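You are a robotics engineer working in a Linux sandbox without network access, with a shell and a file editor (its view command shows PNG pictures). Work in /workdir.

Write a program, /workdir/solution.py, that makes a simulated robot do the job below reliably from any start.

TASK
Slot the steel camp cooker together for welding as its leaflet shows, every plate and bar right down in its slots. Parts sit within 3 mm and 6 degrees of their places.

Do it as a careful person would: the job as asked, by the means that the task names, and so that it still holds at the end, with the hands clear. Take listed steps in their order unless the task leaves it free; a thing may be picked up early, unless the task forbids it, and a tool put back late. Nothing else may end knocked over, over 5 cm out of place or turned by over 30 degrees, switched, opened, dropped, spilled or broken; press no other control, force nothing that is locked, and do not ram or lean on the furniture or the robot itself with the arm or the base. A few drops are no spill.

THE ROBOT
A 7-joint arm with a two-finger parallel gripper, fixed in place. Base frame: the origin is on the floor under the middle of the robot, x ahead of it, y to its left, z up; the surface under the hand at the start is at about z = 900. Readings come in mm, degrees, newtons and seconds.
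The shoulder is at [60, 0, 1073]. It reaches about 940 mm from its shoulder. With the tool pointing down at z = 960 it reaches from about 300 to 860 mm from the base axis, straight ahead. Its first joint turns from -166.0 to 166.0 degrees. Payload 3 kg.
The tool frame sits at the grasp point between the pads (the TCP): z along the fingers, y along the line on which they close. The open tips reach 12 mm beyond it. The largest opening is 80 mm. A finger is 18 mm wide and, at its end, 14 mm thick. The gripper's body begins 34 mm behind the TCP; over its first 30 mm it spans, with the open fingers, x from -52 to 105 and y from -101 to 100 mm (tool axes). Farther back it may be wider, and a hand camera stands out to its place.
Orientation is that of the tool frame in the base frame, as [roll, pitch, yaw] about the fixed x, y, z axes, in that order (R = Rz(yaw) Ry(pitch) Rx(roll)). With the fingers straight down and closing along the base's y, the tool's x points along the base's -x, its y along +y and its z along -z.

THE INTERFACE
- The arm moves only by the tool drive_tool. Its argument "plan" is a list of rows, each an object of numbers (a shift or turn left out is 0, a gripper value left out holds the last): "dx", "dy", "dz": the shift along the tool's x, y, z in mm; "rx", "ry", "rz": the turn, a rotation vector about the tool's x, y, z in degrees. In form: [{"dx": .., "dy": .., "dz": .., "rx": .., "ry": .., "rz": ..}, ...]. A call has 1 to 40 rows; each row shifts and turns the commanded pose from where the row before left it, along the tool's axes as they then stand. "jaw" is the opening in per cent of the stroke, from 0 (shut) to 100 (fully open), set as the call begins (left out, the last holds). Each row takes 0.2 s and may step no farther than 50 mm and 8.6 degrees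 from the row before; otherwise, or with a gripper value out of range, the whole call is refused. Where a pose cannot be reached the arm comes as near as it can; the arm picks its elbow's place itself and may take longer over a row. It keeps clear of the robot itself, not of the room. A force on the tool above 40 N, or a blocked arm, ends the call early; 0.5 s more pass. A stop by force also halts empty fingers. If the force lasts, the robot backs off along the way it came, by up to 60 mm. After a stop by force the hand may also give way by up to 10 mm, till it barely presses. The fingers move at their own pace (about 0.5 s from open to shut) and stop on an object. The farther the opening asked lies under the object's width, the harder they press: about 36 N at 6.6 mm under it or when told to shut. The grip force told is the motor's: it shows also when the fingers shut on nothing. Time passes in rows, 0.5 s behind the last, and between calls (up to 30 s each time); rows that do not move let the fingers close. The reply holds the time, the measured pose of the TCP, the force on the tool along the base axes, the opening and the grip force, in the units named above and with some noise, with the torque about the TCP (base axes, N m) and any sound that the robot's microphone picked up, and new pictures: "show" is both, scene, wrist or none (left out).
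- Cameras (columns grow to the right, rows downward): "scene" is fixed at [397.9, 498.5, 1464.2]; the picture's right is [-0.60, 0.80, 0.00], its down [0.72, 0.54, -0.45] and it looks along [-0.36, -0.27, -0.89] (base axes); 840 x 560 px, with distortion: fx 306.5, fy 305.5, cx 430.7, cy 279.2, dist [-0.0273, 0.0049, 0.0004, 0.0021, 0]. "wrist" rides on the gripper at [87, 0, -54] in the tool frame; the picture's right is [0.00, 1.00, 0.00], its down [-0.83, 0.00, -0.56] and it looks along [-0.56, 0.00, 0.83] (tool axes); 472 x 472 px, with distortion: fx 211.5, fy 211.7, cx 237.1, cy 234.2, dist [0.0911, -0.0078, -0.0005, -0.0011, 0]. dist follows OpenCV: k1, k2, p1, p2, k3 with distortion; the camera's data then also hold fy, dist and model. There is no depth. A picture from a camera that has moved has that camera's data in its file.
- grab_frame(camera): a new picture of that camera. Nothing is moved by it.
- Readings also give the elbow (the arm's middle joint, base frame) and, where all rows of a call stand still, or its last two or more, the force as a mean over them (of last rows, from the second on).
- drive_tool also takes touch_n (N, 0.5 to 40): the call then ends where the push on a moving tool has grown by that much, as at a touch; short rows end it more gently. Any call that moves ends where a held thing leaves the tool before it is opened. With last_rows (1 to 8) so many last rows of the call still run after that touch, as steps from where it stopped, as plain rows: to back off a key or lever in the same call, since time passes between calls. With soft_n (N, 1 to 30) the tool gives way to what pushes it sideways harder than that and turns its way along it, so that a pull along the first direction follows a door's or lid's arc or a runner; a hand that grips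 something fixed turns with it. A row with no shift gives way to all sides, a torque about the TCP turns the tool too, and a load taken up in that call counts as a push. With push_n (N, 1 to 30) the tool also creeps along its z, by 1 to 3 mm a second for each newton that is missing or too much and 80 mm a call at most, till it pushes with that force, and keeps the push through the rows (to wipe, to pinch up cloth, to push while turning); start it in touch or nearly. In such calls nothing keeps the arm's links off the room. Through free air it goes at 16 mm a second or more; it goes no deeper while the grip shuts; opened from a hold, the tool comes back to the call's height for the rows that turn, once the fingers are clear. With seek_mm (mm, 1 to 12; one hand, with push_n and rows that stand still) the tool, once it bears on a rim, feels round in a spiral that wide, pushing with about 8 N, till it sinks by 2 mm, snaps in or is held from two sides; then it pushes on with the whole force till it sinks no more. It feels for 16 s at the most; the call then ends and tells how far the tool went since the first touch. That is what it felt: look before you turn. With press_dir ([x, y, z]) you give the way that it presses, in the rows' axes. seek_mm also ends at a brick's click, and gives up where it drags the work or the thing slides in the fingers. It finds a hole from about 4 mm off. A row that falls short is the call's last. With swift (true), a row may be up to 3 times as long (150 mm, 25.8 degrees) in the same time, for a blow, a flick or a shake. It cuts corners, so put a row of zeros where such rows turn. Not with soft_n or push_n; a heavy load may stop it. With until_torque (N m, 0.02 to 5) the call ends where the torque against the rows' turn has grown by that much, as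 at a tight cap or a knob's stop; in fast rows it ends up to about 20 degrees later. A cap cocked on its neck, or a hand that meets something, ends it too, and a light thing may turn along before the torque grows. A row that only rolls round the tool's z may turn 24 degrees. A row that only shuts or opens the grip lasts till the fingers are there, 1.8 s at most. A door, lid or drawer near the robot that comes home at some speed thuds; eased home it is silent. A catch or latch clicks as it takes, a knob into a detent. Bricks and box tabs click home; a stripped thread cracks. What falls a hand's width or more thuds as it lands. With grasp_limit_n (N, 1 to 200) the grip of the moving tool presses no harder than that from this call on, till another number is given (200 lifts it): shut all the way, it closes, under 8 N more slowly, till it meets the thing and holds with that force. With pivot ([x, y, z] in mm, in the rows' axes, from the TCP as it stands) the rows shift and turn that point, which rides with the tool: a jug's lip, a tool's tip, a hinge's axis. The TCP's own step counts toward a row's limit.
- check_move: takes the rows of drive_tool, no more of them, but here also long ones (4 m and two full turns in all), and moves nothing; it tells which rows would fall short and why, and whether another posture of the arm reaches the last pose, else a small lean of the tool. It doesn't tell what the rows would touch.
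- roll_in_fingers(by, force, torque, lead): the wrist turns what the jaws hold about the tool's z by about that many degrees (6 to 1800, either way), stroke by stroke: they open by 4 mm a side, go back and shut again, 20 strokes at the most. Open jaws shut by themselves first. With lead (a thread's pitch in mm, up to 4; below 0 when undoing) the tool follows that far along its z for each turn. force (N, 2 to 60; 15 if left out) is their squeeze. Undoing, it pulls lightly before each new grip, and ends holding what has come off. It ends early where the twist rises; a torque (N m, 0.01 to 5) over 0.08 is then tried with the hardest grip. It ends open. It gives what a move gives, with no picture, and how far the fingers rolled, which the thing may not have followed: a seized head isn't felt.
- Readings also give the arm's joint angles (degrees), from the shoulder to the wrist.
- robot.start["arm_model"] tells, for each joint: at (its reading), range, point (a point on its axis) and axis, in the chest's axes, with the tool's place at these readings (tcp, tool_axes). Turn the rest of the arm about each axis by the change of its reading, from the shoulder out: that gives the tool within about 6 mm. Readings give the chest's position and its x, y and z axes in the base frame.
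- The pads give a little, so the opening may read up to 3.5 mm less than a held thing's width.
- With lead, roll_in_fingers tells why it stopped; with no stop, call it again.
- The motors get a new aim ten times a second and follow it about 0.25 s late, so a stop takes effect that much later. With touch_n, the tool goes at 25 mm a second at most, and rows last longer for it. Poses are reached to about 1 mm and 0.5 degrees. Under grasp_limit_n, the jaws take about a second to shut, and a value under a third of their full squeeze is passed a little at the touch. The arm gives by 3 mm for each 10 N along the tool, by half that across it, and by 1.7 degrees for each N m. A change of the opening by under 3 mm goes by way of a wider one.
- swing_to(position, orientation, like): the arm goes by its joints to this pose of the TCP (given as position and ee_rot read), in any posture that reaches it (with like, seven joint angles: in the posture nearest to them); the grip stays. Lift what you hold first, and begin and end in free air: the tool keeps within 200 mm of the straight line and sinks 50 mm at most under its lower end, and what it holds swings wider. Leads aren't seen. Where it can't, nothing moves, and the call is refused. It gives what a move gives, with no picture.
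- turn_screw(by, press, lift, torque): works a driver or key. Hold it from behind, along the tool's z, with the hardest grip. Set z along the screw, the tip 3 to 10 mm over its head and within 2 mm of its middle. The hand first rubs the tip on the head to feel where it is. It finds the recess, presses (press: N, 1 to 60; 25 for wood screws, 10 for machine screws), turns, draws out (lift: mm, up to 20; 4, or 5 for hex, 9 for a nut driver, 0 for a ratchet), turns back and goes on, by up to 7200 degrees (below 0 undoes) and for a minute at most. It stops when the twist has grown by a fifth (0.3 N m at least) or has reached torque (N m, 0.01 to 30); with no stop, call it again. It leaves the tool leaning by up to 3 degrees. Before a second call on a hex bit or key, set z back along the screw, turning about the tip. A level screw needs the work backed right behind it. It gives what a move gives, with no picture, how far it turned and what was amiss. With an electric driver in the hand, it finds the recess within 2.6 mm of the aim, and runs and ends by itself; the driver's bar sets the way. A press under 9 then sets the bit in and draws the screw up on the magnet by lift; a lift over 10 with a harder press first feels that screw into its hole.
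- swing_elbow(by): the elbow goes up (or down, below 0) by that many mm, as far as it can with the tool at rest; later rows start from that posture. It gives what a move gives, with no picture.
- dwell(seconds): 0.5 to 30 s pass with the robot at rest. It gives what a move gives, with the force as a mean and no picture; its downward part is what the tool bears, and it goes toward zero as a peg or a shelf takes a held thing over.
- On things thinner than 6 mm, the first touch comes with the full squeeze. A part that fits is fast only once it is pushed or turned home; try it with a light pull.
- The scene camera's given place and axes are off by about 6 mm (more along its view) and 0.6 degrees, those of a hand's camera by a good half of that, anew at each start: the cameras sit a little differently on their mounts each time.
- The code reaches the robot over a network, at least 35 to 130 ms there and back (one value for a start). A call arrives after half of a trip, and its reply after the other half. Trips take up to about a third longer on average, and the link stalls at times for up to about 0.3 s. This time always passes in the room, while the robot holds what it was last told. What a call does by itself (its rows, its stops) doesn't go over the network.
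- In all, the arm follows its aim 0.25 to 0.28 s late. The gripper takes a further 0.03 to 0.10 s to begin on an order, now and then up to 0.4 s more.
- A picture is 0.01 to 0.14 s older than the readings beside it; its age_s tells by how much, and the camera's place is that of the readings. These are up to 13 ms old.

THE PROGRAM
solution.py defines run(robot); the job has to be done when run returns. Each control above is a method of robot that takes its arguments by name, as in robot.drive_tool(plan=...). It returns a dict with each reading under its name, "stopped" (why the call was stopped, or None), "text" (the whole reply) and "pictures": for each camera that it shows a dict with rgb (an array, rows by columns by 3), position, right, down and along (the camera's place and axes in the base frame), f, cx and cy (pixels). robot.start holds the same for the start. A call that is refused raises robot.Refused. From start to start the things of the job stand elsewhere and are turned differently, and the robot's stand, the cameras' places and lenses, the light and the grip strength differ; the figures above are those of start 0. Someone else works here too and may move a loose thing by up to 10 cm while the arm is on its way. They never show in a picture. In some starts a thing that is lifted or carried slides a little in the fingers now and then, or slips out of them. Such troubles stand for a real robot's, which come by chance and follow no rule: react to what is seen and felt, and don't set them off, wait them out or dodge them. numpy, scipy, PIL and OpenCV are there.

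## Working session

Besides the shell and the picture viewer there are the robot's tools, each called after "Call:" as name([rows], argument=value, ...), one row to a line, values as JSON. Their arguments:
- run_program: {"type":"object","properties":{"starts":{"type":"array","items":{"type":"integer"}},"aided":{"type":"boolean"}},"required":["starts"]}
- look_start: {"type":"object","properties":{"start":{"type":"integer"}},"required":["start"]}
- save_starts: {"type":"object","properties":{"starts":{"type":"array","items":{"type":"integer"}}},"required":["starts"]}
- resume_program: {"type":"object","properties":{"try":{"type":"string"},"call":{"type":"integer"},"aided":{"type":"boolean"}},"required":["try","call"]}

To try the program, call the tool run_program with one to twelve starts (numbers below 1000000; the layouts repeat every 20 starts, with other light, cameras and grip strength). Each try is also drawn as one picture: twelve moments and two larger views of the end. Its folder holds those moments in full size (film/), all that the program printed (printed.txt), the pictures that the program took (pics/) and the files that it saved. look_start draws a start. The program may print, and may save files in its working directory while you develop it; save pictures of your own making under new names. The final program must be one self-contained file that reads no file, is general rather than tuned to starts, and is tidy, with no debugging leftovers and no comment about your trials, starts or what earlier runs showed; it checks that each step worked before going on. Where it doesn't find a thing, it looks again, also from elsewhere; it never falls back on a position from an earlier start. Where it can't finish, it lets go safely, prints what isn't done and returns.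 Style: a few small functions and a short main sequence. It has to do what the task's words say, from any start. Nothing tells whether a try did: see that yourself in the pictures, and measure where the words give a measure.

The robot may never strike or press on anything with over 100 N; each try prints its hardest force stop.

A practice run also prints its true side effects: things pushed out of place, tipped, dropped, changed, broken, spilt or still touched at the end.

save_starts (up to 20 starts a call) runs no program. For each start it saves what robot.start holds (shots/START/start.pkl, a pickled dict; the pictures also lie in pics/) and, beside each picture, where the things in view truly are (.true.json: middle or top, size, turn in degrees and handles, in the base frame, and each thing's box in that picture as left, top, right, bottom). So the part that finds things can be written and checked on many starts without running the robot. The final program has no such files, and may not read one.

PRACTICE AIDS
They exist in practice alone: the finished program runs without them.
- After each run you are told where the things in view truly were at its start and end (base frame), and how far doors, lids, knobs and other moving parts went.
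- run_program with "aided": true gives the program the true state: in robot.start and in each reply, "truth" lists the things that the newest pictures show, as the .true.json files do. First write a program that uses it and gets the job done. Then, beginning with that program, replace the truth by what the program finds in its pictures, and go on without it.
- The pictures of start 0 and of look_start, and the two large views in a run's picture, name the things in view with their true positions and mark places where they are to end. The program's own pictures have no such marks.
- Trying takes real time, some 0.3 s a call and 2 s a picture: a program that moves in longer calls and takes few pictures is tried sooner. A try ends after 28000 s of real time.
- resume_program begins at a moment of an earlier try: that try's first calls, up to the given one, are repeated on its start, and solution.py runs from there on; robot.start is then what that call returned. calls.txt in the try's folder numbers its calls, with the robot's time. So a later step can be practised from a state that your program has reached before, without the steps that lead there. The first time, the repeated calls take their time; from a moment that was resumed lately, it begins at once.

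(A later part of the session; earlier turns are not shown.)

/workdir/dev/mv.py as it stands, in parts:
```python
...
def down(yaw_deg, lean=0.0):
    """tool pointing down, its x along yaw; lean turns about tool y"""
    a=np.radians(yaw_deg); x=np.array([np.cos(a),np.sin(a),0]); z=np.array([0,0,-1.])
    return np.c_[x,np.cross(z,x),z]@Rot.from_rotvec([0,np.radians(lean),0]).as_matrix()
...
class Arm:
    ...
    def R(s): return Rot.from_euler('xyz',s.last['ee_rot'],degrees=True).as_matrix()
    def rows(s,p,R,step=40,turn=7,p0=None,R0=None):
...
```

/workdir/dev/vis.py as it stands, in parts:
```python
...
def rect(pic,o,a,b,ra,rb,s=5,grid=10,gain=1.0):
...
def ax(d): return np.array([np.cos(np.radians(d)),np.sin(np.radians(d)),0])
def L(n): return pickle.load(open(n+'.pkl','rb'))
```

View /workdir/pics/parts.png

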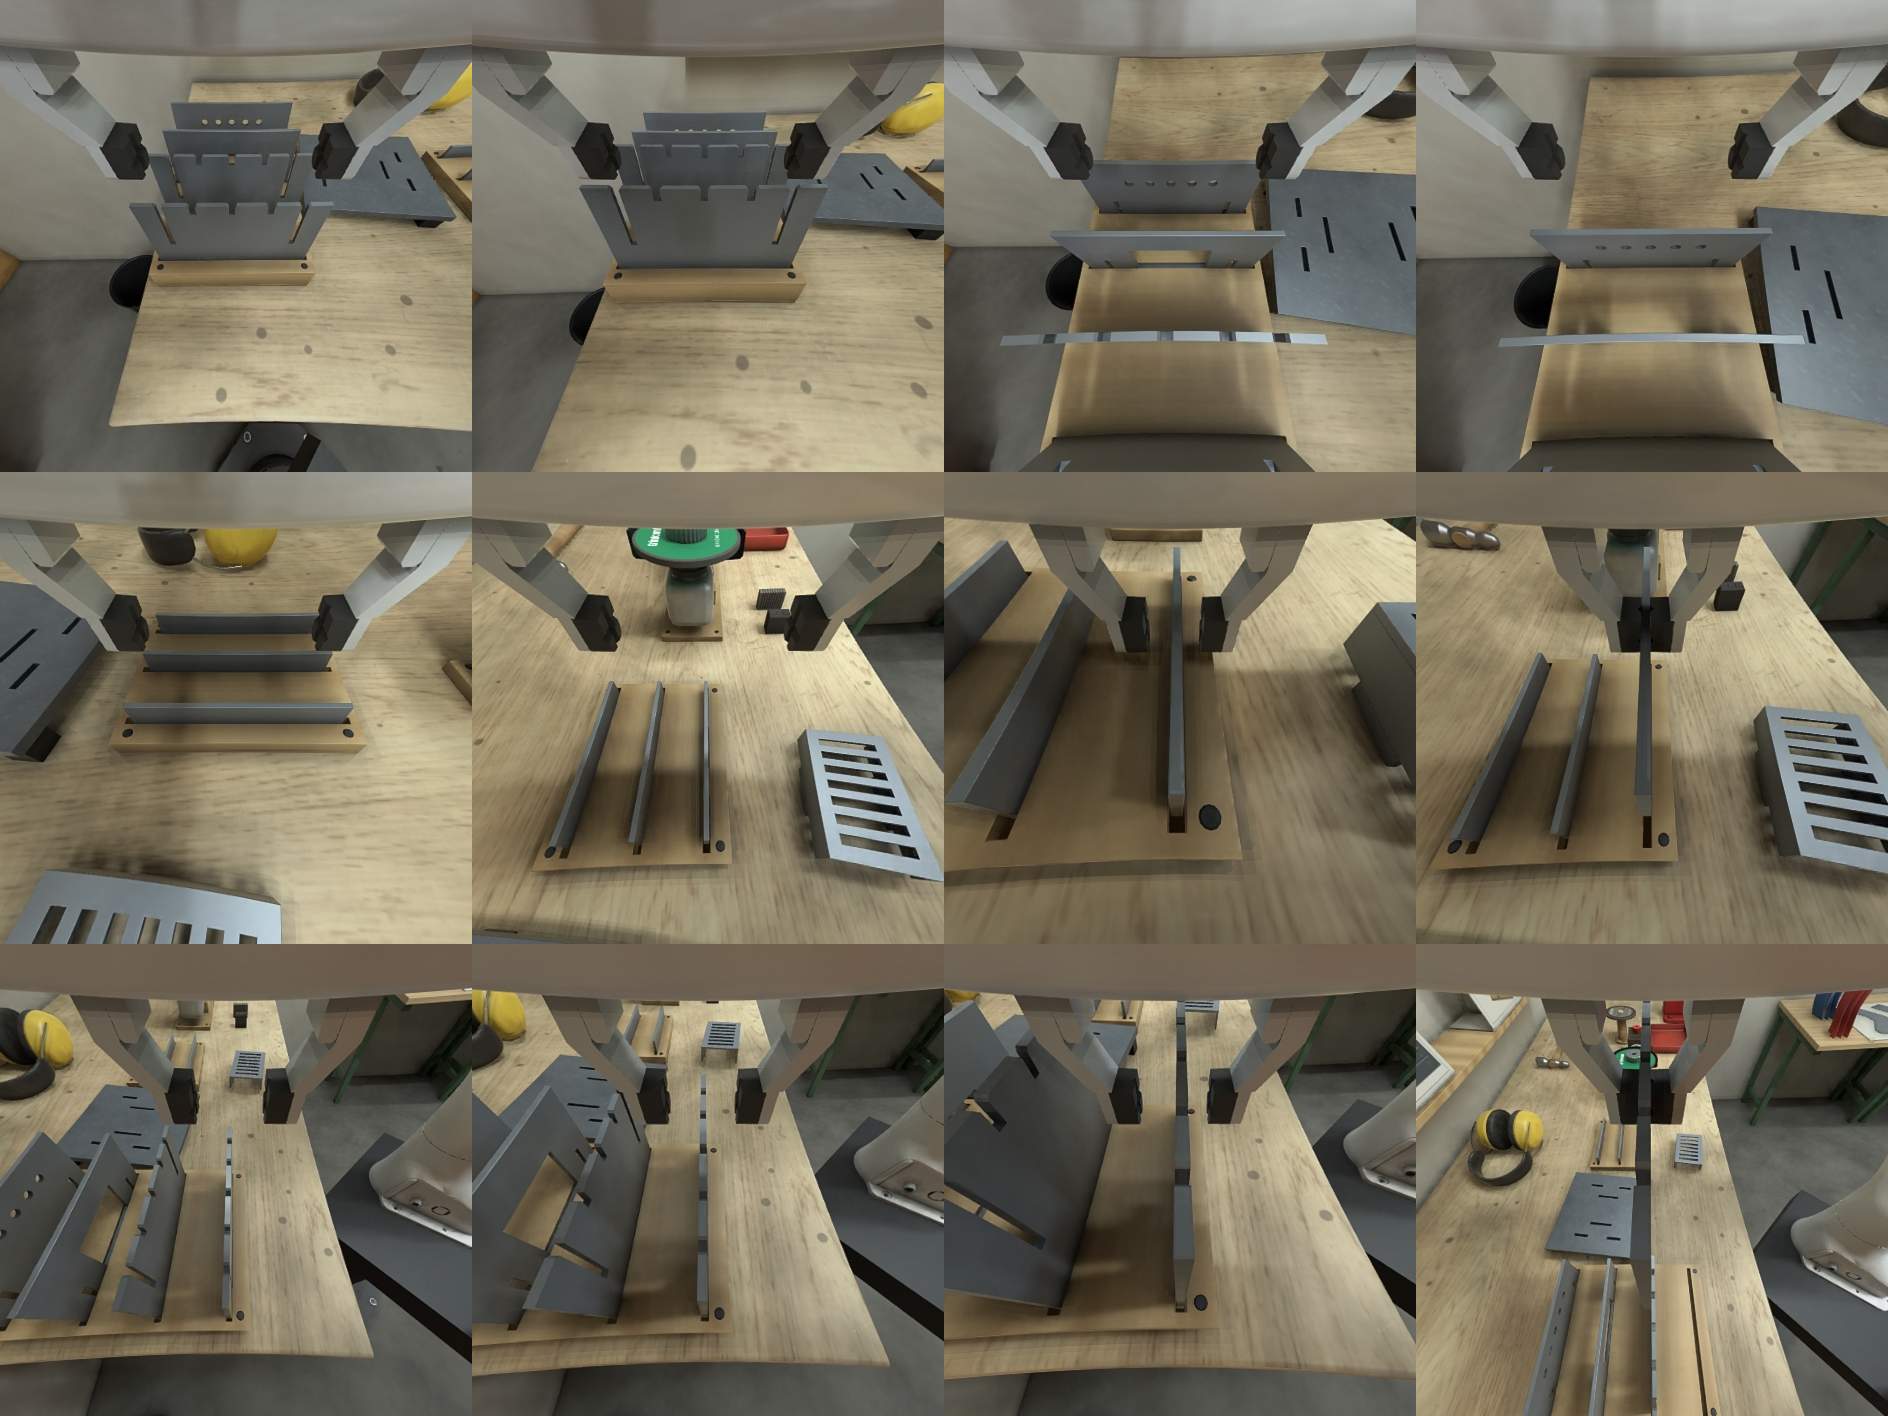

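View /workdir/pics/parts2.png

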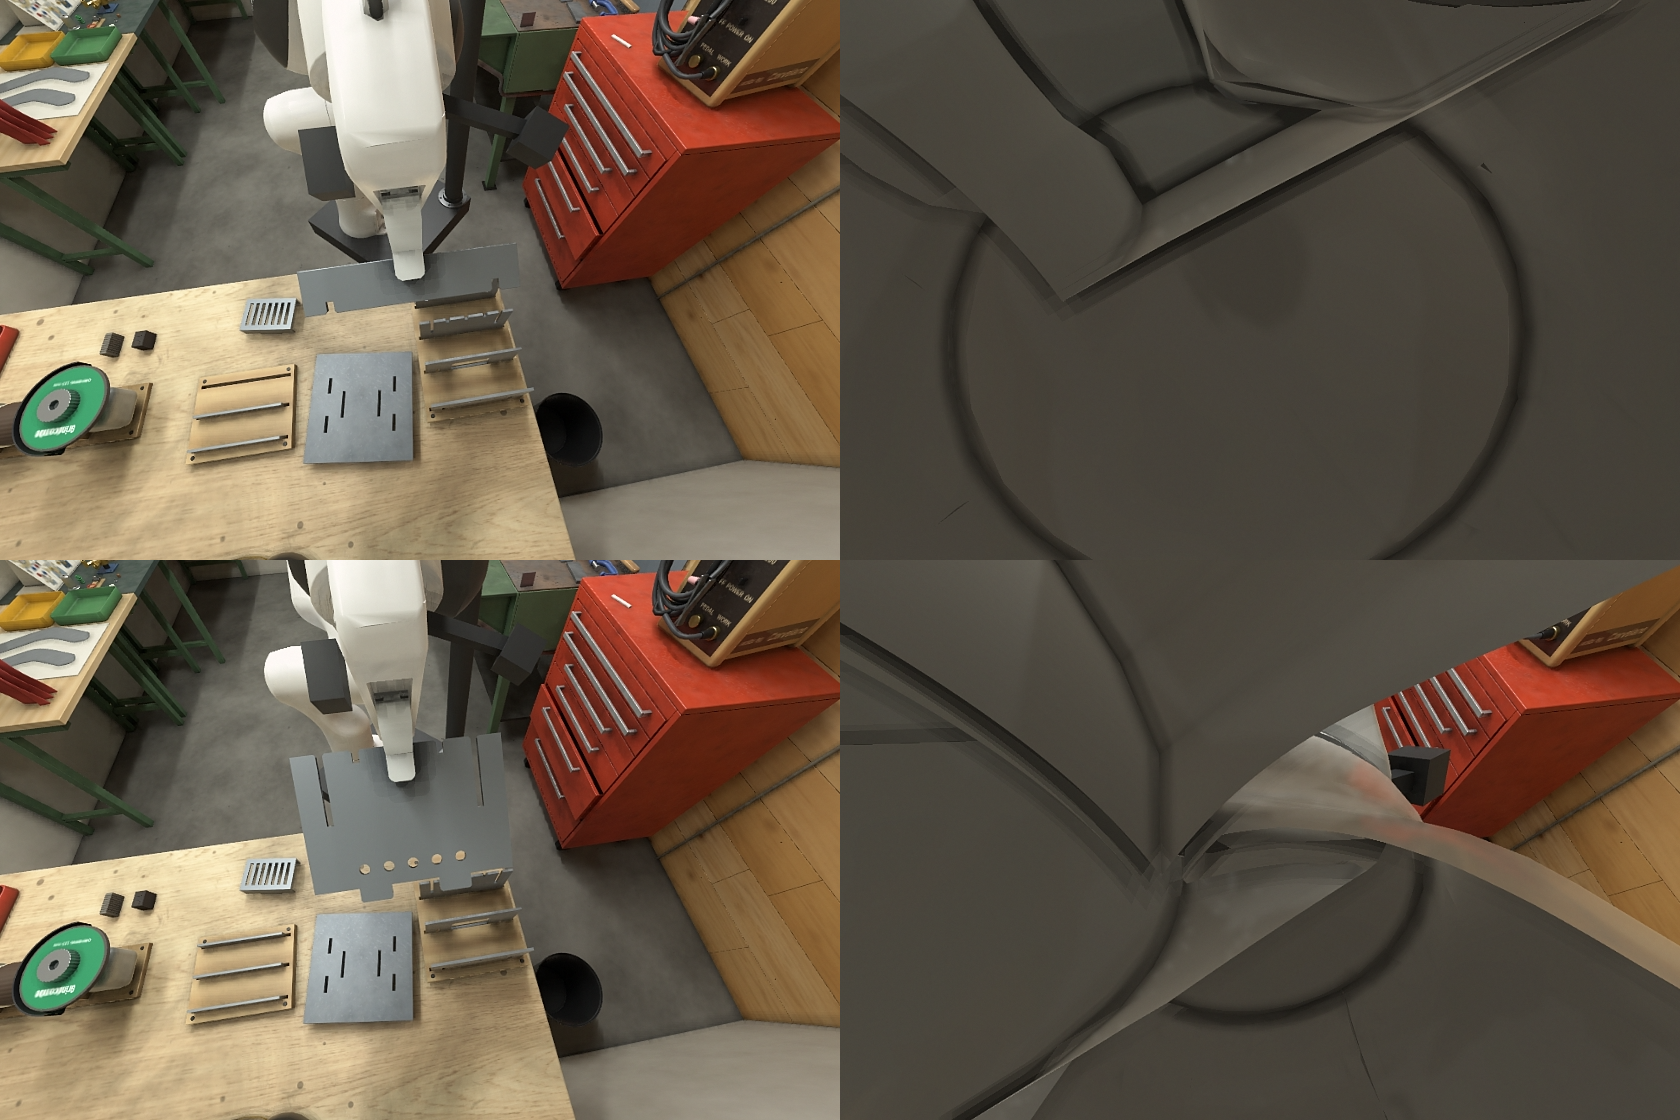

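```bash
cd /workdir; python3 -c "
import sys; sys.path.insert(0,'dev')
from vis import *
D='runs/003_start0/'
d=L(D+'sideS'); a=rect(d['pic'],d['p'],d['R'][:,0],-d['R'][:,2],(-85,85),(-110,25),s=6)
d=L(D+'barS'); b=rect(d['pic'],d['p'],d['R'][:,0],-d['R'][:,2],(-85,85),(-45,10),s=6)
d=L(D+'side1'); c=rect(d['pic'],np.array([196,408,1015])-2*ax(45),ax(-45),[0,0,1],(-85,85),(-110,25),s=6,gain=1.7)
d=L('runs/002_start0/grate3'); e=rect(d['pic'],np.array([474,72,930])+31.5*ax(-142),ax(-52),[0,0,1],(-85,85),(-45,10),s=6,gain=1.7)
cv2.imwrite('pics/r1.png',np.vstack([np.hstack([a,c]),np.hstack([b,e])]))
"
cat dev/mv.py > solution.py; cat >> solution.py <<'EOF'
def run(robot):
    a=Arm(robot)
    cp,cR=a.p,a.R
    log=[]
    def go(p,R=None,step=40,still=0,**kw):
        nonlocal cp,cR
        p=np.array(p,float); R=cR if R is None else R
        a.last=robot.drive_tool(plan=a.rows(p,R,step,7,cp,cR)+[{'dz':0.}]*still,**kw)
        cp,cR=p,R
        print('go',p.round(1),'err',(a.p-p).round(2),np.degrees(Rot.from_matrix(R.T@a.R).as_rotvec()).round(2),'t',a.last['time'],a.last['stopped'],a.last['joint angles'])
    go([400,350,1100],down(225))
    for i in range(4): go(cp)
    go(cp,still=10)
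    a.last=robot.dwell(seconds=2); print('dwell',a.p-cp)
    for i in range(6): go(cp+[0.5,0,0])
    for i in range(4): go(cp+[0,0,-5])
    for i in range(3): go(cp+[0,0,-20],step=5)
    for i in range(3): go(cp+[0,0,20],step=2)
    for i in range(3): go(cp+[0,0,-20],step=2,touch_n=5)
    go([500,200,1100],down(135)); go(cp); go(cp)
    go([200,450,1100],down(135)); go(cp); go(cp)
    go([400,350,1100],down(225)); go(cp); go(cp)
    go([400,350,1100],down(315)); go(cp); go(cp)
    for i in range(4): go(cp,down(315+0.2*(i+1)))
    print(robot.check_move(plan=[{'dx':600.}]))
    print(robot.check_move(plan=[{'dx':6.}]))
EOF
```

```text
(no output)
```

View /workdir/pics/r1.png

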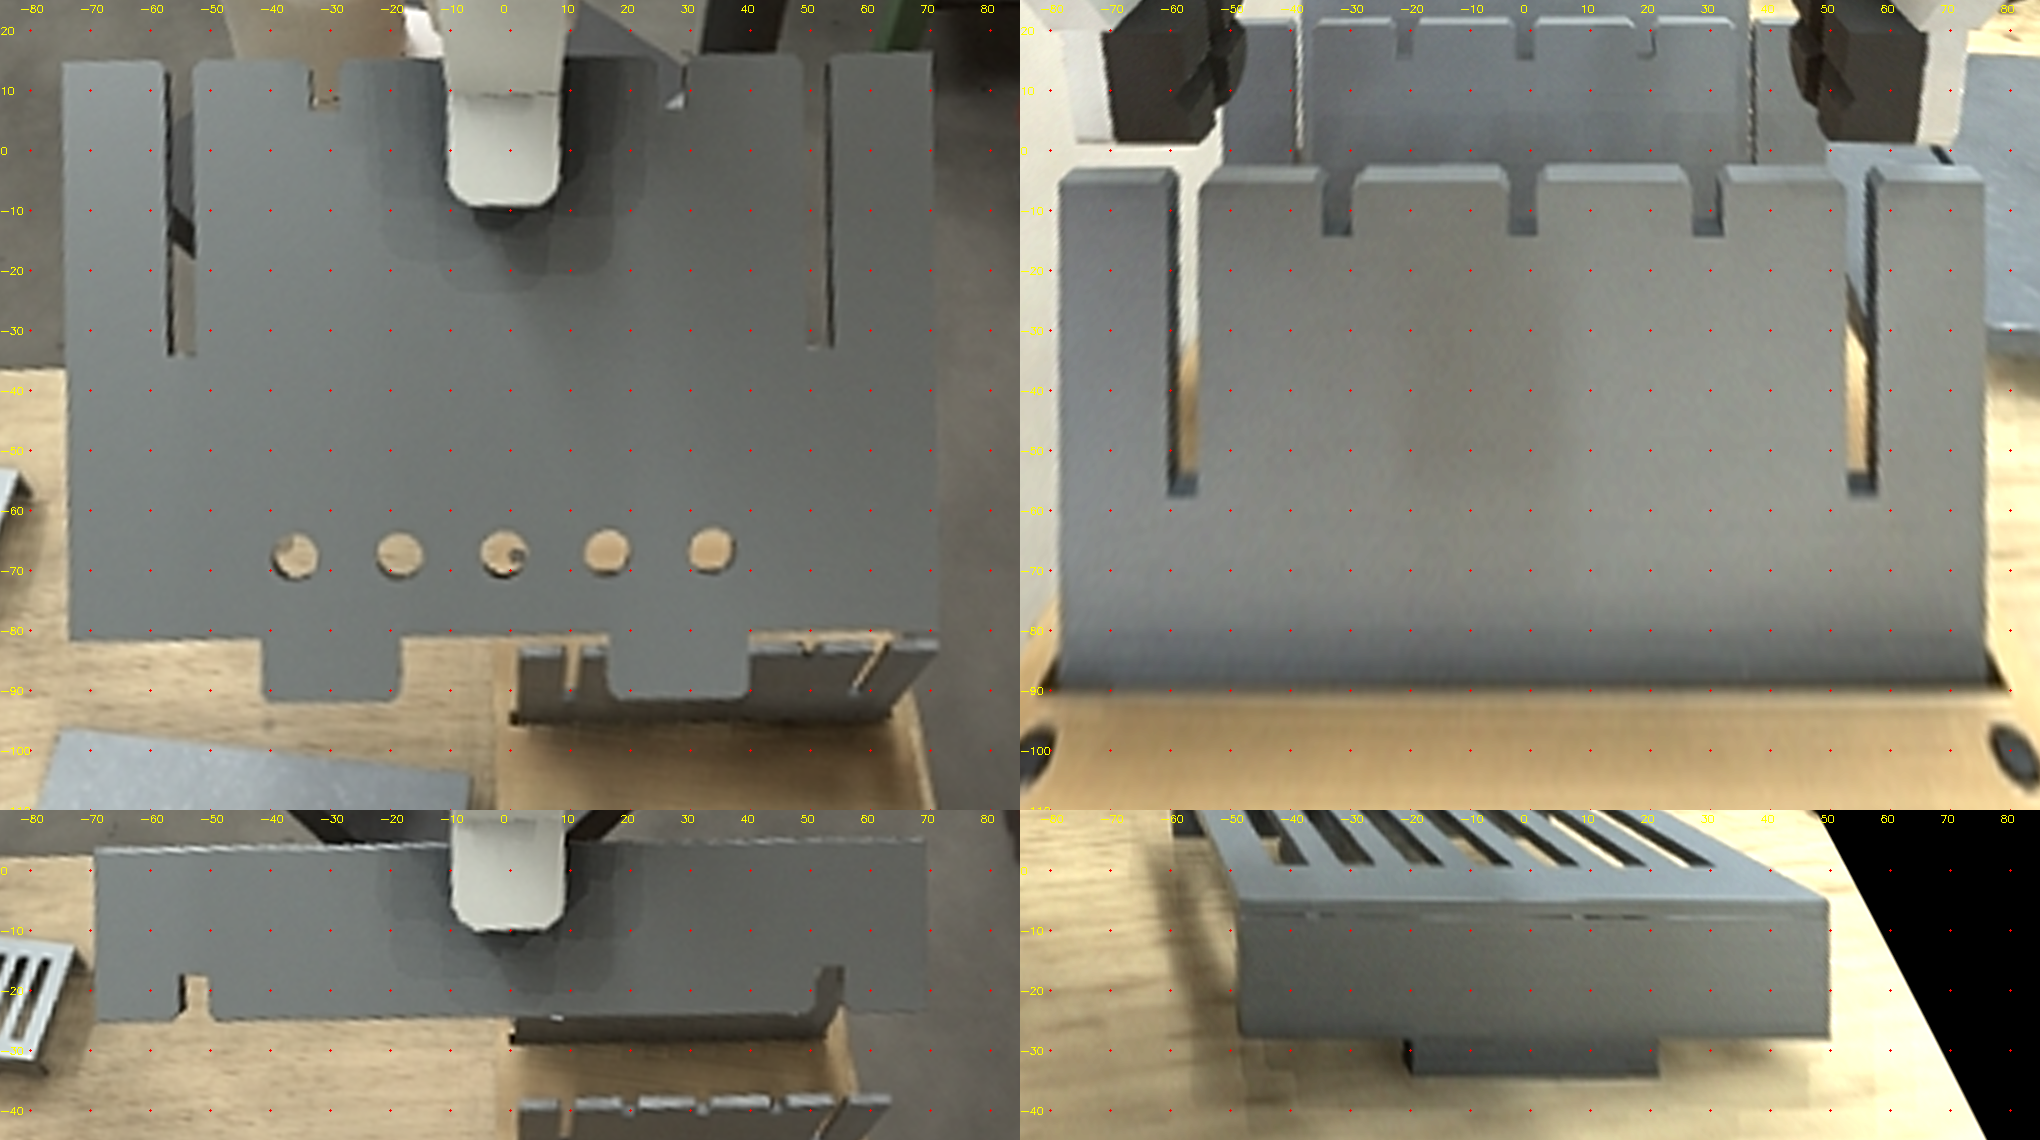

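Call:
run_program(starts=[0], aided=true)

```text
start 0: the program ran to its end; ended at 64 s after 44 calls; force stops 0; side effects: none; picture: runs/004_start0/film.png
truly, at the start (base frame, mm): cooker base middle [438.0, 383.0, 913.0], turned 128.0 degrees; fire grate middle [424.0, 135.0, 915.0], turned -143.0 degrees; side plate middle [196.0, 408.0, 960.0], turned -45.0 degrees; side plate middle [238.0, 450.0, 960.0], turned -45.0 degrees; door plate middle [281.0, 493.0, 954.0], turned -45.0 degrees; vent plate middle [323.0, 535.0, 954.0], turned -45.0 degrees; pot bar middle [532.0, 192.0, 919.0], turned -45.0 degrees; pot bar middle [567.0, 228.0, 919.0], turned -45.0 degrees; pot bar middle [603.0, 263.0, 919.0], turned -45.0 degrees
truly, at the end (base frame, mm): cooker base middle [438.0, 383.0, 913.0], turned 128.0 degrees; fire grate middle [424.0, 135.0, 915.0], turned -143.0 degrees; side plate middle [196.0, 408.0, 960.0], turned -45.0 degrees; side plate middle [238.0, 450.0, 960.0], turned -45.0 degrees; door plate middle [281.0, 493.0, 954.0], turned -45.0 degrees; vent plate middle [323.0, 535.0, 954.0], turned -45.0 degrees; pot bar middle [532.0, 192.0, 919.0], turned -45.0 degrees; pot bar middle [567.0, 228.0, 919.0], turned -45.0 degrees; pot bar middle [603.0, 263.0, 919.0], turned -45.0 degrees; ear defenders middle [721.0, 438.0, 941.0], turned 45.0 degrees; knurled lock nut middle [691.0, 61.0, 1021.0], turned -45.0 degrees; new grinding disc middle [691.0, 61.0, 1011.0], turned -45.0 degrees
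70.0]}, {'name': 'ear defenders', 'centre': [721.0, 438.0, 941.0], 'size': [126.0, 191.0, 82.0], 'yaw': 45.0, 'tilt': 0, 'foot_top_z': [900.0, 982.0], 'handles': [[658.0, 502.0, 917.0]]}, {'name': 'knurled lock nut', 'centre': [691.0, 61.0, 1021.0], 'size': [44.0, 44.0, 14.0], 'yaw': -45.0, 'tilt': 0, 'foot_top_z': [1014.0, 1028.0]}, {'name': 'new grinding disc', 'centre': [691.0, 61.0, 1011.0], 'size': [115.0, 115.0, 6.0], 'yaw': -45.0, 'tilt': 0, 'foot_top_z': [1008.0, 1014.0]}], 'pictures': {}}
{'stopped': None, 'text': 'every row is in reach', 'every row is in reach': '', 'truth': [{'name': 'cooker base', 'centre': [438.0, 383.0, 913.0], 'size': [170.0, 170.0, 26.0], 'yaw': 128.0, 'tilt': 0, 'foot_top_z': [900.0, 926.0]}, {'name': 'fire grate', 'centre': [424.0, 135.0, 915.0], 'size': [63.0, 96.0, 30.0], 'yaw': -143.0, 'tilt': 0, 'foot_top_z': [900.0, 930.0]}, {'name': 'side plate', 'centre': [196.0, 408.0, 960.0], 'size': [150.0, 4.0, 111.0], 'yaw': -45.0, 'tilt': 0, 'foot_top_z': [904.0, 1015.0]}, {'name': 'side plate', 'centre': [238.0, 450.0, 960.0], 'size': [150.0, 4.0, 111.0], 'yaw': -45.0, 'tilt': 0, 'foot_top_z': [904.0, 1015.0]}, {'name': 'door plate', 'centre': [281.0, 493.0, 954.0], 'size': [150.0, 4.0, 100.0], 'yaw': -45.0, 'tilt': 0, 'foot_top_z': [904.0, 1004.0]}, {'name': 'vent plate', 'centre': [323.0, 535.0, 954.0], 'size': [150.0, 4.0, 100.0], 'yaw': -45.0, 'tilt': 0, 'foot_top_z': [904.0, 1004.0]}, {'name': 'pot bar', 'centre': [532.0, 192.0, 919.0], 'size': [144.0, 4.0, 30.0], 'yaw': -45.0, 'tilt': 0, 'foot_top_z': [904.0, 934.0]}, {'name': 'pot bar', 'centre': [567.0, 228.0, 919.0], 'size': [144.0, 4.0, 30.0], 'yaw': -45.0, 'tilt': 0, 'foot_top_z': [904.0, 934.0]}, {'name': 'pot bar', 'centre': [603.0, 263.0, 919.0], 'size': [144.0, 4.0, 30.0], 'yaw':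 -45.0, 'tilt': 0, 'foot_top_z': [904.0, 934.0]}, {'name': 'cooker leaflet', 'centre': [665.0, 606.0, 1220.0], 'size': [420.0, 95.0, 300.0], 'yaw': -46.0, 'tilt': 0, 'foot_top_z': [1070.0, 1370.0]}, {'name': 'ear defenders', 'centre': [721.0, 438.0, 941.0], 'size': [126.0, 191.0, 82.0], 'yaw': 45.0, 'tilt': 0, 'foot_top_z': [900.0, 982.0], 'handles': [[658.0, 502.0, 917.0]]}, {'name': 'knurled lock nut', 'centre': [691.0, 61.0, 1021.0], 'size': [44.0, 44.0, 14.0], 'yaw': -45.0, 'tilt': 0, 'foot_top_z': [1014.0, 1028.0]}, {'name': 'new grinding disc', 'centre': [691.0, 61.0, 1011.0], 'size': [115.0, 115.0, 6.0], 'yaw': -45.0, 'tilt': 0, 'foot_top_z': [1008.0, 1014.0]}], 'pictures': {}}
```

```bash
cd /workdir; head -32 runs/004_start0/printed.txt | cut -c1-200
```

```text
go [ 400.  350. 1100.] err [0.6 2.3 2.4] [ 0.  -0.2  0.1] t 2.8 None [70.9, -12.4, -23.4, 126.7, -5.4, 64.6, 5.4]
go [ 400.  350. 1100.] err [1.1 1.5 1. ] [ 0.  -0.2  0.1] t 4.4 None [70.8, -12.4, -23.5, 126.8, -5.4, 64.4, 5.3]
go [ 400.  350. 1100.] err [1.1 1.6 1.1] [ 0.  -0.2  0.1] t 5.2 None [70.8, -12.4, -23.5, 126.8, -5.4, 64.5, 5.3]
go [ 400.  350. 1100.] err [1.1 1.6 1.1] [ 0.  -0.2  0.1] t 6.1 None [70.8, -12.4, -23.5, 126.8, -5.4, 64.5, 5.3]
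go [ 400.  350. 1100.] err [1.1 1.6 1.1] [ 0.  -0.2  0.1] t 6.9 None [70.8, -12.4, -23.5, 126.8, -5.4, 64.5, 5.3]
go [ 400.  350. 1100.] err [1.  1.6 1.1] [ 0.  -0.2  0.1] t 9.7 None [70.8, -12.4, -23.5, 126.8, -5.4, 64.5, 5.3]
dwell [1.1 1.6 1.1]
go [ 400.5  350.  1100. ] err [0.6 1.6 1.1] [ 0.  -0.2  0.1] t 13.2 None [70.8, -12.4, -23.5, 126.8, -5.4, 64.5, 5.3]
go [ 401.  350. 1100.] err [0.9 0.4 1.2] [ 0.  -0.2  0.1] t 14.0 None [70.7, -12.4, -23.5, 126.8, -5.5, 64.4, 5.1]
go [ 401.5  350.  1100. ] err [1.  1.3 1. ] [ 0.  -0.2  0.1] t 14.9 None [70.7, -12.2, -23.6, 126.6, -5.4, 64.5, 5.1]
go [ 402.  350. 1100.] err [1.4 0.2 0.1] [ 0.  -0.2  0.1] t 15.7 None [70.6, -12.2, -23.6, 126.8, -5.4, 64.3, 4.9]
go [ 402.5  350.  1100. ] err [0.9 0.3 0.2] [ 0.  -0.2  0.1] t 16.6 None [70.6, -12.2, -23.6, 126.8, -5.4, 64.3, 5.0]
go [ 403.  350. 1100.] err [ 0.9 -0.5  0.1] [ 0.  -0.2  0.1] t 17.4 None [70.6, -12.2, -23.7, 126.8, -5.4, 64.3, 4.8]
go [ 403.  350. 1095.] err [ 0.7 -0.7 -0.4] [ 0.  -0.2  0.1] t 18.2 None [70.5, -12.0, -23.7, 127.4, -5.3, 63.5, 4.8]
go [ 403.  350. 1090.] err [0.7 0.1 0.2] [ 0.  -0.2  0.1] t 19.1 None [70.4, -11.7, -23.7, 127.8, -5.3, 62.8, 4.7]
go [ 403.  350. 1085.] err [ 0.5 -0.1  0.5] [ 0.  -0.2  0.1] t 19.9 None [70.4, -11.5, -23.7, 128.3, -5.2, 62.2, 4.7]
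go [ 403.  350. 1080.] err [ 1.4 -1.   0.6] [ 0.  -0.2  0.2] t 20.8 None [70.2, -11.2, -23.7, 128.8, -5.1, 61.4, 4.5]
go [ 403.  350. 1060.] err [ 0.  -0.1  0.2] [ 0.  -0.2  0.1] t 22.2 None [70.0, -10.1, -23.6, 130.8, -4.7, 58.3, 4.3]
go [ 403.  350. 1040.] err [ 0.3 -0.7  0. ] [ 0.  -0.2  0.1] t 23.6 None [69.7, -8.6, -23.7, 132.5, -4.2, 55.2, 3.8]
go [ 403.  350. 1020.] err [-0.1  0.3  0.9] [ 0.  -0.2  0.1] t 25.1 None [69.6, -7.0, -23.6, 133.9, -3.5, 52.3, 3.4]
go [ 403.  350. 1040.] err [-0.4  1.1  0.7] [ 0.  -0.2  0.1] t 27.7 None [69.3, -8.5, -23.0, 132.4, -4.0, 55.3, 3.9]
go [ 403.  350. 1060.] err [ 0.6 -0.4  0.1] [ 0.  -0.2  0.1] t 30.4 None [68.9, -9.9, -22.6, 130.7, -4.5, 58.3, 4.1]
go [ 403.  350. 1080.] err [ 0.9 -0.8  0.5] [ 0.  -0.2  0.1] t 33.0 None [68.5, -11.2, -22.1, 128.9, -4.7, 61.3, 4.3]
go [ 403.  350. 1060.] err [ 1.3 -1.  -0.8] [ 0.  -0.2  0.2] t 35.7 None [68.2, -9.8, -22.1, 130.8, -4.3, 58.2, 3.8]
go [ 403.  350. 1040.] err [ 1.4 -0.6  0.6] [ 0.  -0.2  0.1] t 38.3 None [68.0, -8.4, -22.1, 132.3, -3.8, 55.3, 3.4]
go [ 403.  350. 1020.] err [ 1.  -0.2 -0.9] [ 0.  -0.2  0.1] t 41.0 None [67.7, -6.7, -22.0, 134.0, -3.1, 52.0, 3.0]
go [ 500.  200. 1100.] err [-0.2 -0.2  0.8] [-0.1  0.2  0. ] t 44.2 None [53.8, -14.0, -27.6, 127.9, -6.9, 64.8, 74.9]
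go [ 500.  200. 1100.] err [-0.3 -0.5  0.4] [ 0.   0.1 -0.2] t 45.0 None [53.8, -14.0, -27.6, 127.9, -7.0, 64.7, 74.8]
go [ 500.  200. 1100.] err [-0.3 -0.5  0.4] [ 0.   0.1 -0.2] t 45.9 None [53.8, -14.0, -27.6, 127.9, -7.0, 64.7, 74.7]
go [ 200.  450. 1100.] err [0.4 1.6 2.2] [-0.  -0.1 -0.1] t 48.5 None [68.4, -14.2, 4.0, 129.5, 1.0, 64.6, 116.8]
go [ 200.  450. 1100.] err [0.2 1.4 2.1] [ 0.   0.1 -0.2] t 49.3 None [68.4, -14.3, 4.0, 129.7, 1.2, 64.5, 116.6]
go [ 200.  450. 1100.] err [0.3 1.4 2.1] [ 0.   0.1 -0.2] t 50.2 None [68.4, -14.3, 4.0, 129.7, 1.2, 64.5, 116.6]
```

```bash
cd /workdir; sed -n 33,44p runs/004_start0/printed.txt | cut -c1-700
cat dev/mv.py > solution.py; cat >> solution.py <<'EOF'
def run(robot):
    a=Arm(robot)
    cp,cR=a.p,a.R
    def go(p,R=None,step=40,still=0,**kw):
        nonlocal cp,cR
        p=np.array(p,float); R=cR if R is None else R
        a.last=robot.drive_tool(plan=a.rows(p,R,step,7,cp,cR)+[{'dz':0.}]*still,**kw)
        cp,cR=p,R
        print('cmd',(p-T).round(2),'is',(a.p-T).round(2),np.degrees(Rot.from_matrix(R.T@a.R).as_rotvec()).round(2),a.last['joint angles'])
    T=np.array([400,350,1100.])
    go(T,down(225),still=2)
    print('x .15')
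    for i in range(14): go(cp+[0.15,0,0])
    print('y -.3')
    for i in range(8): go(cp+[0,-.3,0])
    print('z 1')
    for i in range(8): go(cp+[0,0,-1])
    for T in np.array([[450,300,1050.],[350,400,1100],[450,300,1050.]]):
        print('servo')
        go(T,still=2)
        for i in range(7): go(cp+0.7*(T-a.p))
EOF
```

```text
go [ 400.  350. 1100.] err [-1.2  1.2  0.6] [-0.2 -0.2 -0.2] t 53.4 None [68.0, -12.4, -20.8, 127.2, -4.6, 64.3, 4.5]
go [ 400.  350. 1100.] err [-1.5  1.3  0.7] [-0.1 -0.2 -0. ] t 54.2 None [68.0, -12.5, -20.7, 127.2, -4.7, 64.3, 4.8]
go [ 400.  350. 1100.] err [-1.5  1.3  0.8] [-0.1 -0.2 -0. ] t 55.1 None [68.0, -12.5, -20.7, 127.2, -4.7, 64.3, 4.8]
go [ 400.  350. 1100.] err [0.2 0.  0.5] [ 0.1  0.1 -0.1] t 58.4 None [79.9, -13.6, -31.9, 127.0, -8.0, 64.8, -83.0]
go [ 400.  350. 1100.] err [ 0.2 -0.1  0.5] [ 0.1  0.1 -0. ] t 59.3 None [79.8, -13.6, -31.9, 127.0, -8.0, 64.8, -82.9]
go [ 400.  350. 1100.] err [ 0.2 -0.1  0.5] [ 0.1  0.1 -0. ] t 60.1 None [79.8, -13.6, -31.9, 127.0, -8.0, 64.8, -82.9]
go [ 400.  350. 1100.] err [ 0.2 -0.1  0.5] [0.1 0.1 0.2] t 61.0 None [79.8, -13.6, -31.9, 127.0, -8.0, 64.8, -82.9]
go [ 400.  350. 1100.] err [1.1 0.7 0.6] [0.1 0.1 0.4] t 61.8 None [79.8, -13.4, -31.9, 126.8, -7.9, 64.8, -83.0]
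go [ 400.  350. 1100.] err [1.  0.7 0.6] [ 0.1  0.1 -0. ] t 62.6 None [79.9, -13.4, -32.0, 126.8, -7.9, 64.8, -83.5]
go [ 400.  350. 1100.] err [1.1 0.7 0.6] [0.1 0.1 0.3] t 63.5 None [79.9, -13.4, -32.0, 126.8, -7.9, 64.8, -83.5]
{'stopped': None, 'text': 'would fall short: row 1 (row 1: the arm is stretched; short by 7.0 mm and 0.0 degrees; no clear posture reaches the last pose from here; it does with the tool turned by [0.0, -15.0, 0.0] degrees about the base axes)', 'would fall short': 'row 1 (row 1: the arm is stretched; short by 7.0 mm and 0.0 degrees; no clear posture reaches the last pose from here; it does with the tool turned by [0.0, -15.0, 0.0] degrees about the base axes)', 'truth': [{'name': 'cooker base', 'centre': [438.0, 383.0, 913.0], 'size': [170.0, 170.0, 26.0], 'yaw': 128.0, 'tilt': 0, 'foot_top_z': [900.0, 926.0]}, {'name': 'fire grate', 'centre': [424.0, 135.0, 915.0], 'size': [63.0, 96.0, 30.0
{'stopped': None, 'text': 'every row is in reach', 'every row is in reach': '', 'truth': [{'name': 'cooker base', 'centre': [438.0, 383.0, 913.0], 'size': [170.0, 170.0, 26.0], 'yaw': 128.0, 'tilt': 0, 'foot_top_z': [900.0, 926.0]}, {'name': 'fire grate', 'centre': [424.0, 135.0, 915.0], 'size': [63.0, 96.0, 30.0], 'yaw': -143.0, 'tilt': 0, 'foot_top_z': [900.0, 930.0]}, {'name': 'side plate', 'centre': [196.0, 408.0, 960.0], 'size': [150.0, 4.0, 111.0], 'yaw': -45.0, 'tilt': 0, 'foot_top_z': [904.0, 1015.0]}, {'name': 'side plate', 'centre': [238.0, 450.0, 960.0], 'size': [150.0, 4.0, 111.0], 'yaw': -45.0, 'tilt': 0, 'foot_top_z': [904.0, 1015.0]}, {'name': 'door plate', 'centre': [281.0, 4
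```

Call:
run_program(starts=[0], aided=true)

```text
start 0: the program ran to its end; ended at 50 s after 55 calls; force stops 0; side effects: none; picture: runs/005_start0/film.png
truly, at the start (base frame, mm): cooker base middle [438.0, 383.0, 913.0], turned 128.0 degrees; fire grate middle [424.0, 135.0, 915.0], turned -143.0 degrees; side plate middle [196.0, 408.0, 960.0], turned -45.0 degrees; side plate middle [238.0, 450.0, 960.0], turned -45.0 degrees; door plate middle [281.0, 493.0, 954.0], turned -45.0 degrees; vent plate middle [323.0, 535.0, 954.0], turned -45.0 degrees; pot bar middle [532.0, 192.0, 919.0], turned -45.0 degrees; pot bar middle [567.0, 228.0, 919.0], turned -45.0 degrees; pot bar middle [603.0, 263.0, 919.0], turned -45.0 degrees
truly, at the end (base frame, mm): cooker base middle [438.0, 383.0, 913.0], turned 128.0 degrees; fire grate middle [424.0, 135.0, 915.0], turned -143.0 degrees; side plate middle [196.0, 408.0, 960.0], turned -45.0 degrees; side plate middle [238.0, 450.0, 960.0], turned -45.0 degrees; door plate middle [281.0, 493.0, 954.0], turned -45.0 degrees; vent plate middle [323.0, 535.0, 954.0], turned -45.0 degrees; pot bar middle [532.0, 192.0, 919.0], turned -45.0 degrees; pot bar middle [567.0, 228.0, 919.0], turned -45.0 degrees; pot bar middle [603.0, 263.0, 919.0], turned -45.0 degrees; ear defenders middle [721.0, 438.0, 941.0], turned 45.0 degrees; knurled lock nut middle [691.0, 61.0, 1021.0], turned -45.0 degrees; new grinding disc middle [691.0, 61.0, 1011.0], turned -45.0 degrees
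[0. 0. 0.] is [0.  0.1 1.3] [ 0.1 -0.1  0.1] [66.5, -9.3, -28.0, 131.1, -5.4, 57.2, -3.2]
cmd [ 0.   -0.07 -0.91] is [-0.1  0.1 -0.7] [0.2 0.  0.1] [66.5, -9.2, -28.0, 131.2, -5.3, 56.9, -3.2]
cmd [ 0.07 -0.14 -0.42] is [-0.2  0.1  0.4] [ 0.1 -0.1  0.1] [66.5, -9.3, -28.0, 131.2, -5.3, 57.1, -3.2]
cmd [ 0.21 -0.21 -0.7 ] is [ 0.2 -0.7 -0.6] [ 0.1 -0.1  0.1] [66.4, -9.2, -28.1, 131.2, -5.3, 56.9, -3.3]
cmd [ 0.07  0.28 -0.28] is [ 0.2 -0.4  0.4] [ 0.1 -0.1  0.1] [66.4, -9.3, -28.0, 131.2, -5.3, 57.1, -3.3]
cmd [-0.07  0.56 -0.56] is [-0.3  0.4  0.5] [ 0.2 -0.1  0.1] [66.4, -9.3, -27.9, 131.1, -5.3, 57.1, -3.2]
cmd [ 0.14  0.28 -0.91] is [-0.3  0.2 -0.6] [ 0.1 -0.1  0.1] [66.4, -9.2, -28.0, 131.2, -5.3, 56.9, -3.2]
cmd [ 0.35  0.14 -0.49] is [ 0.6  0.8 -0.9] [ 0.1 -0.1  0.1] [66.4, -9.0, -28.0, 131.1, -5.2, 56.9, -3.3]
servo
cmd [0. 0. 0.] is [2.9 1.3 0.5] [ 0.2 -0.1  0.1] [71.7, -10.4, -16.9, 125.5, -3.5, 64.5, 11.7]
cmd [-2.03 -0.91 -0.35] is [-0.2  0.4  0.2] [ 0.2 -0.1  0.1] [71.8, -10.9, -16.7, 126.0, -3.6, 64.4, 12.0]
cmd [-1.89 -1.19 -0.49] is [-0.8 -0.5  0.3] [ 0.1 -0.1  0.1] [71.7, -11.1, -16.6, 126.2, -3.7, 64.4, 12.1]
cmd [-1.33 -0.84 -0.7 ] is [-0.8 -0.6  0.2] [ 0.2 -0.1  0.1] [71.7, -11.0, -16.6, 126.2, -3.7, 64.4, 12.1]
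cmd [-0.77 -0.42 -0.84] is [-1.3  0.4 -1. ] [0.2 0.  0.1] [71.8, -10.9, -16.6, 126.2, -3.6, 64.3, 12.2]
cmd [ 0.14 -0.7  -0.14] is [ 0.2 -0.4  0.5] [ 0.1 -0.1  0.1] [76.0, -11.2, -20.7, 126.0, -4.5, 64.5, 12.7]
cmd [ 0.   -0.42 -0.49] is [ 0.4 -0.4  0.1] [ 0.1 -0.1  0.1] [75.9, -11.2, -20.7, 126.0, -4.5, 64.5, 12.7]
cmd [-0.28 -0.14 -0.56] is [-1.  -0.1  0.4] [ 0.2 -0.1  0.1] [75.9, -11.3, -20.6, 126.1, -4.6, 64.5, 12.8]
servo
cmd [0. 0. 0.] is [ 1.2 -4.2  0.8] [-0.  0. -0.] [67.4, -9.7, -29.4, 131.4, -5.7, 57.2, -3.6]
cmd [-0.84  2.94 -0.56] is [-0.1  0.   0.3] [ 0.1 -0.  -0. ] [67.6, -9.3, -29.1, 131.1, -5.5, 57.1, -3.3]
cmd [-0.77  2.94 -0.77] is [-0.8  0.8 -0.9] [ 0.1 -0.  -0. ] [67.6, -9.2, -29.1, 131.2, -5.4, 57.0, -3.3]
cmd [-0.21  2.38 -0.14] is [ 0.   1.4 -0.9] [-0.  0. -0.] [67.6, -9.0, -29.1, 131.0, -5.3, 57.0, -3.4]
cmd [-0.21  1.4   0.49] is [-0.7  0.7  0.7] [-0.  0. -0.] [67.6, -9.4, -29.0, 131.1, -5.4, 57.2, -3.2]
cmd [0.28 0.91 0.  ] is [-0.7  0.7  0.5] [-0.  0. -0.] [67.6, -9.3, -29.0, 131.1, -5.4, 57.2, -3.2]
cmd [ 0.77  0.42 -0.35] is [ 0.8  0.5 -0.5] [-0.  0. -0.] [67.5, -9.1, -29.1, 131.0, -5.3, 57.0, -3.5]
cmd [0.21 0.07 0.  ] is [ 1.4 -0.2 -0.4] [-0.   0.  -0.1] [67.5, -9.1, -29.2, 131.0, -5.3, 57.0, -3.6]
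```

```bash
cd /workdir; head -42 runs/005_start0/printed.txt | cut -c1-200
```

```text
cmd [0. 0. 0.] is [1.5 1.3 1.7] [ 0.1 -0.1  0.1] [70.8, -12.3, -23.4, 126.6, -5.5, 64.7, 5.3]
x .15
cmd [0.15 0.   0.  ] is [1.3 1.3 1.9] [ 0.1 -0.1  0.1] [70.8, -12.3, -23.4, 126.6, -5.5, 64.7, 5.3]
cmd [0.3 0.  0. ] is [1.3 1.5 0.6] [ 0.1 -0.1  0.1] [70.7, -12.2, -23.4, 126.7, -5.5, 64.6, 5.3]
cmd [0.45 0.   0.  ] is [1.3 1.4 0.7] [ 0.1 -0.1  0.1] [70.7, -12.2, -23.4, 126.7, -5.5, 64.6, 5.3]
cmd [0.6 0.  0. ] is [1.9 0.6 0.8] [ 0.1 -0.1  0.1] [70.7, -12.3, -23.5, 126.7, -5.5, 64.6, 5.2]
cmd [0.75 0.   0.  ] is [1.3 0.4 0.3] [ 0.1 -0.1  0.1] [70.7, -12.4, -23.4, 126.9, -5.6, 64.5, 5.2]
cmd [0.9 0.  0. ] is [1.3 0.4 0.2] [ 0.1 -0.1  0.1] [70.7, -12.3, -23.4, 126.9, -5.6, 64.5, 5.2]
cmd [1.05 0.   0.  ] is [ 1.9 -0.5  0. ] [ 0.1 -0.1  0.1] [70.6, -12.4, -23.5, 126.9, -5.6, 64.5, 5.1]
cmd [1.2 0.  0. ] is [ 1.9 -0.5  0. ] [ 0.1 -0.1  0.1] [70.6, -12.4, -23.5, 126.9, -5.6, 64.5, 5.2]
cmd [1.35 0.   0.  ] is [ 1.9 -0.5  0. ] [ 0.1 -0.1  0.1] [70.6, -12.4, -23.5, 126.9, -5.6, 64.5, 5.2]
cmd [1.5 0.  0. ] is [ 1.9 -0.5  0. ] [ 0.1 -0.1  0.1] [70.6, -12.4, -23.5, 126.9, -5.6, 64.5, 5.2]
cmd [1.65 0.   0.  ] is [ 1.9 -0.5  0. ] [ 0.1 -0.1  0.1] [70.6, -12.4, -23.5, 126.9, -5.6, 64.5, 5.2]
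cmd [1.8 0.  0. ] is [ 1.9 -0.5  0. ] [ 0.1 -0.1  0.1] [70.6, -12.4, -23.5, 126.9, -5.6, 64.5, 5.2]
cmd [1.95 0.   0.  ] is [ 1.9 -0.5  0. ] [ 0.1 -0.1  0.1] [70.6, -12.4, -23.5, 126.9, -5.6, 64.5, 5.1]
cmd [2.1 0.  0. ] is [ 2.3 -0.2  0.2] [ 0.1 -0.1  0.1] [70.6, -12.3, -23.5, 126.8, -5.5, 64.5, 5.1]
y -.3
cmd [ 2.1 -0.3  0. ] is [ 2.7 -1.   0. ] [ 0.1 -0.1  0.1] [70.5, -12.3, -23.5, 126.9, -5.6, 64.5, 5.0]
cmd [ 2.1 -0.6  0. ] is [ 1.8 -1.7  0. ] [0.1 0.  0.1] [70.5, -12.5, -23.5, 127.1, -5.6, 64.5, 5.1]
cmd [ 2.1 -0.9  0. ] is [ 2.  -1.6  0.2] [ 0.1 -0.1  0.1] [70.5, -12.5, -23.5, 127.0, -5.7, 64.5, 5.1]
cmd [ 2.1 -1.2  0. ] is [ 1.9 -1.6  0.1] [ 0.1 -0.1  0.1] [70.5, -12.5, -23.5, 127.1, -5.7, 64.5, 5.1]
cmd [ 2.1 -1.5  0. ] is [ 1.9 -1.6  0.1] [ 0.1 -0.1  0.1] [70.5, -12.5, -23.5, 127.1, -5.7, 64.5, 5.1]
cmd [ 2.1 -1.8  0. ] is [ 1.9 -1.6  0.1] [ 0.1 -0.1  0.1] [70.5, -12.5, -23.5, 127.1, -5.7, 64.5, 5.1]
cmd [ 2.1 -2.1  0. ] is [ 2.7 -2.3  0. ] [ 0.1 -0.1  0.1] [70.4, -12.5, -23.5, 127.1, -5.7, 64.5, 5.0]
cmd [ 2.1 -2.4  0. ] is [ 2.7 -2.3  0.1] [ 0.1 -0.1  0.1] [70.4, -12.5, -23.5, 127.1, -5.7, 64.5, 5.0]
z 1
cmd [ 2.1 -2.4 -1. ] is [ 1.9 -1.6 -1.1] [ 0.2 -0.1  0.1] [70.5, -12.5, -23.5, 127.2, -5.6, 64.3, 5.1]
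cmd [ 2.1 -2.4 -2. ] is [ 2.1 -1.6 -2.2] [ 0.1 -0.1  0.1] [70.5, -12.4, -23.5, 127.3, -5.6, 64.2, 5.1]
cmd [ 2.1 -2.4 -3. ] is [ 1.1 -2.1 -2.9] [ 0.2 -0.1  0.1] [70.4, -12.6, -23.4, 127.6, -5.7, 64.0, 5.2]
cmd [ 2.1 -2.4 -4. ] is [ 1.6 -1.9 -4.3] [0.1 0.  0.1] [70.4, -12.4, -23.4, 127.6, -5.6, 63.9, 5.1]
cmd [ 2.1 -2.4 -5. ] is [ 1.4 -1.9 -5.4] [ 0.1 -0.1  0.1] [70.4, -12.4, -23.4, 127.7, -5.6, 63.7, 5.1]
cmd [ 2.1 -2.4 -6. ] is [ 1.6 -1.9 -6.4] [ 0.1 -0.1  0.1] [70.4, -12.3, -23.4, 127.8, -5.6, 63.5, 5.1]
cmd [ 2.1 -2.4 -7. ] is [ 1.6 -2.  -6.4] [ 0.1 -0.1  0.1] [70.4, -12.3, -23.4, 127.8, -5.6, 63.5, 5.1]
cmd [ 2.1 -2.4 -8. ] is [ 1.7 -1.9 -8.4] [ 0.1 -0.1  0.1] [70.4, -12.2, -23.4, 128.0, -5.6, 63.2, 5.0]
servo
cmd [0. 0. 0.] is [0.  0.1 1.3] [ 0.1 -0.1  0.1] [66.5, -9.3, -28.0, 131.1, -5.4, 57.2, -3.2]
cmd [ 0.   -0.07 -0.91] is [-0.1  0.1 -0.7] [0.2 0.  0.1] [66.5, -9.2, -28.0, 131.2, -5.3, 56.9, -3.2]
cmd [ 0.07 -0.14 -0.42] is [-0.2  0.1  0.4] [ 0.1 -0.1  0.1] [66.5, -9.3, -28.0, 131.2, -5.3, 57.1, -3.2]
cmd [ 0.21 -0.21 -0.7 ] is [ 0.2 -0.7 -0.6] [ 0.1 -0.1  0.1] [66.4, -9.2, -28.1, 131.2, -5.3, 56.9, -3.3]
cmd [ 0.07  0.28 -0.28] is [ 0.2 -0.4  0.4] [ 0.1 -0.1  0.1] [66.4, -9.3, -28.0, 131.2, -5.3, 57.1, -3.3]
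cmd [-0.07  0.56 -0.56] is [-0.3  0.4  0.5] [ 0.2 -0.1  0.1] [66.4, -9.3, -27.9, 131.1, -5.3, 57.1, -3.2]
cmd [ 0.14  0.28 -0.91] is [-0.3  0.2 -0.6] [ 0.1 -0.1  0.1] [66.4, -9.2, -28.0, 131.2, -5.3, 56.9, -3.2]
```

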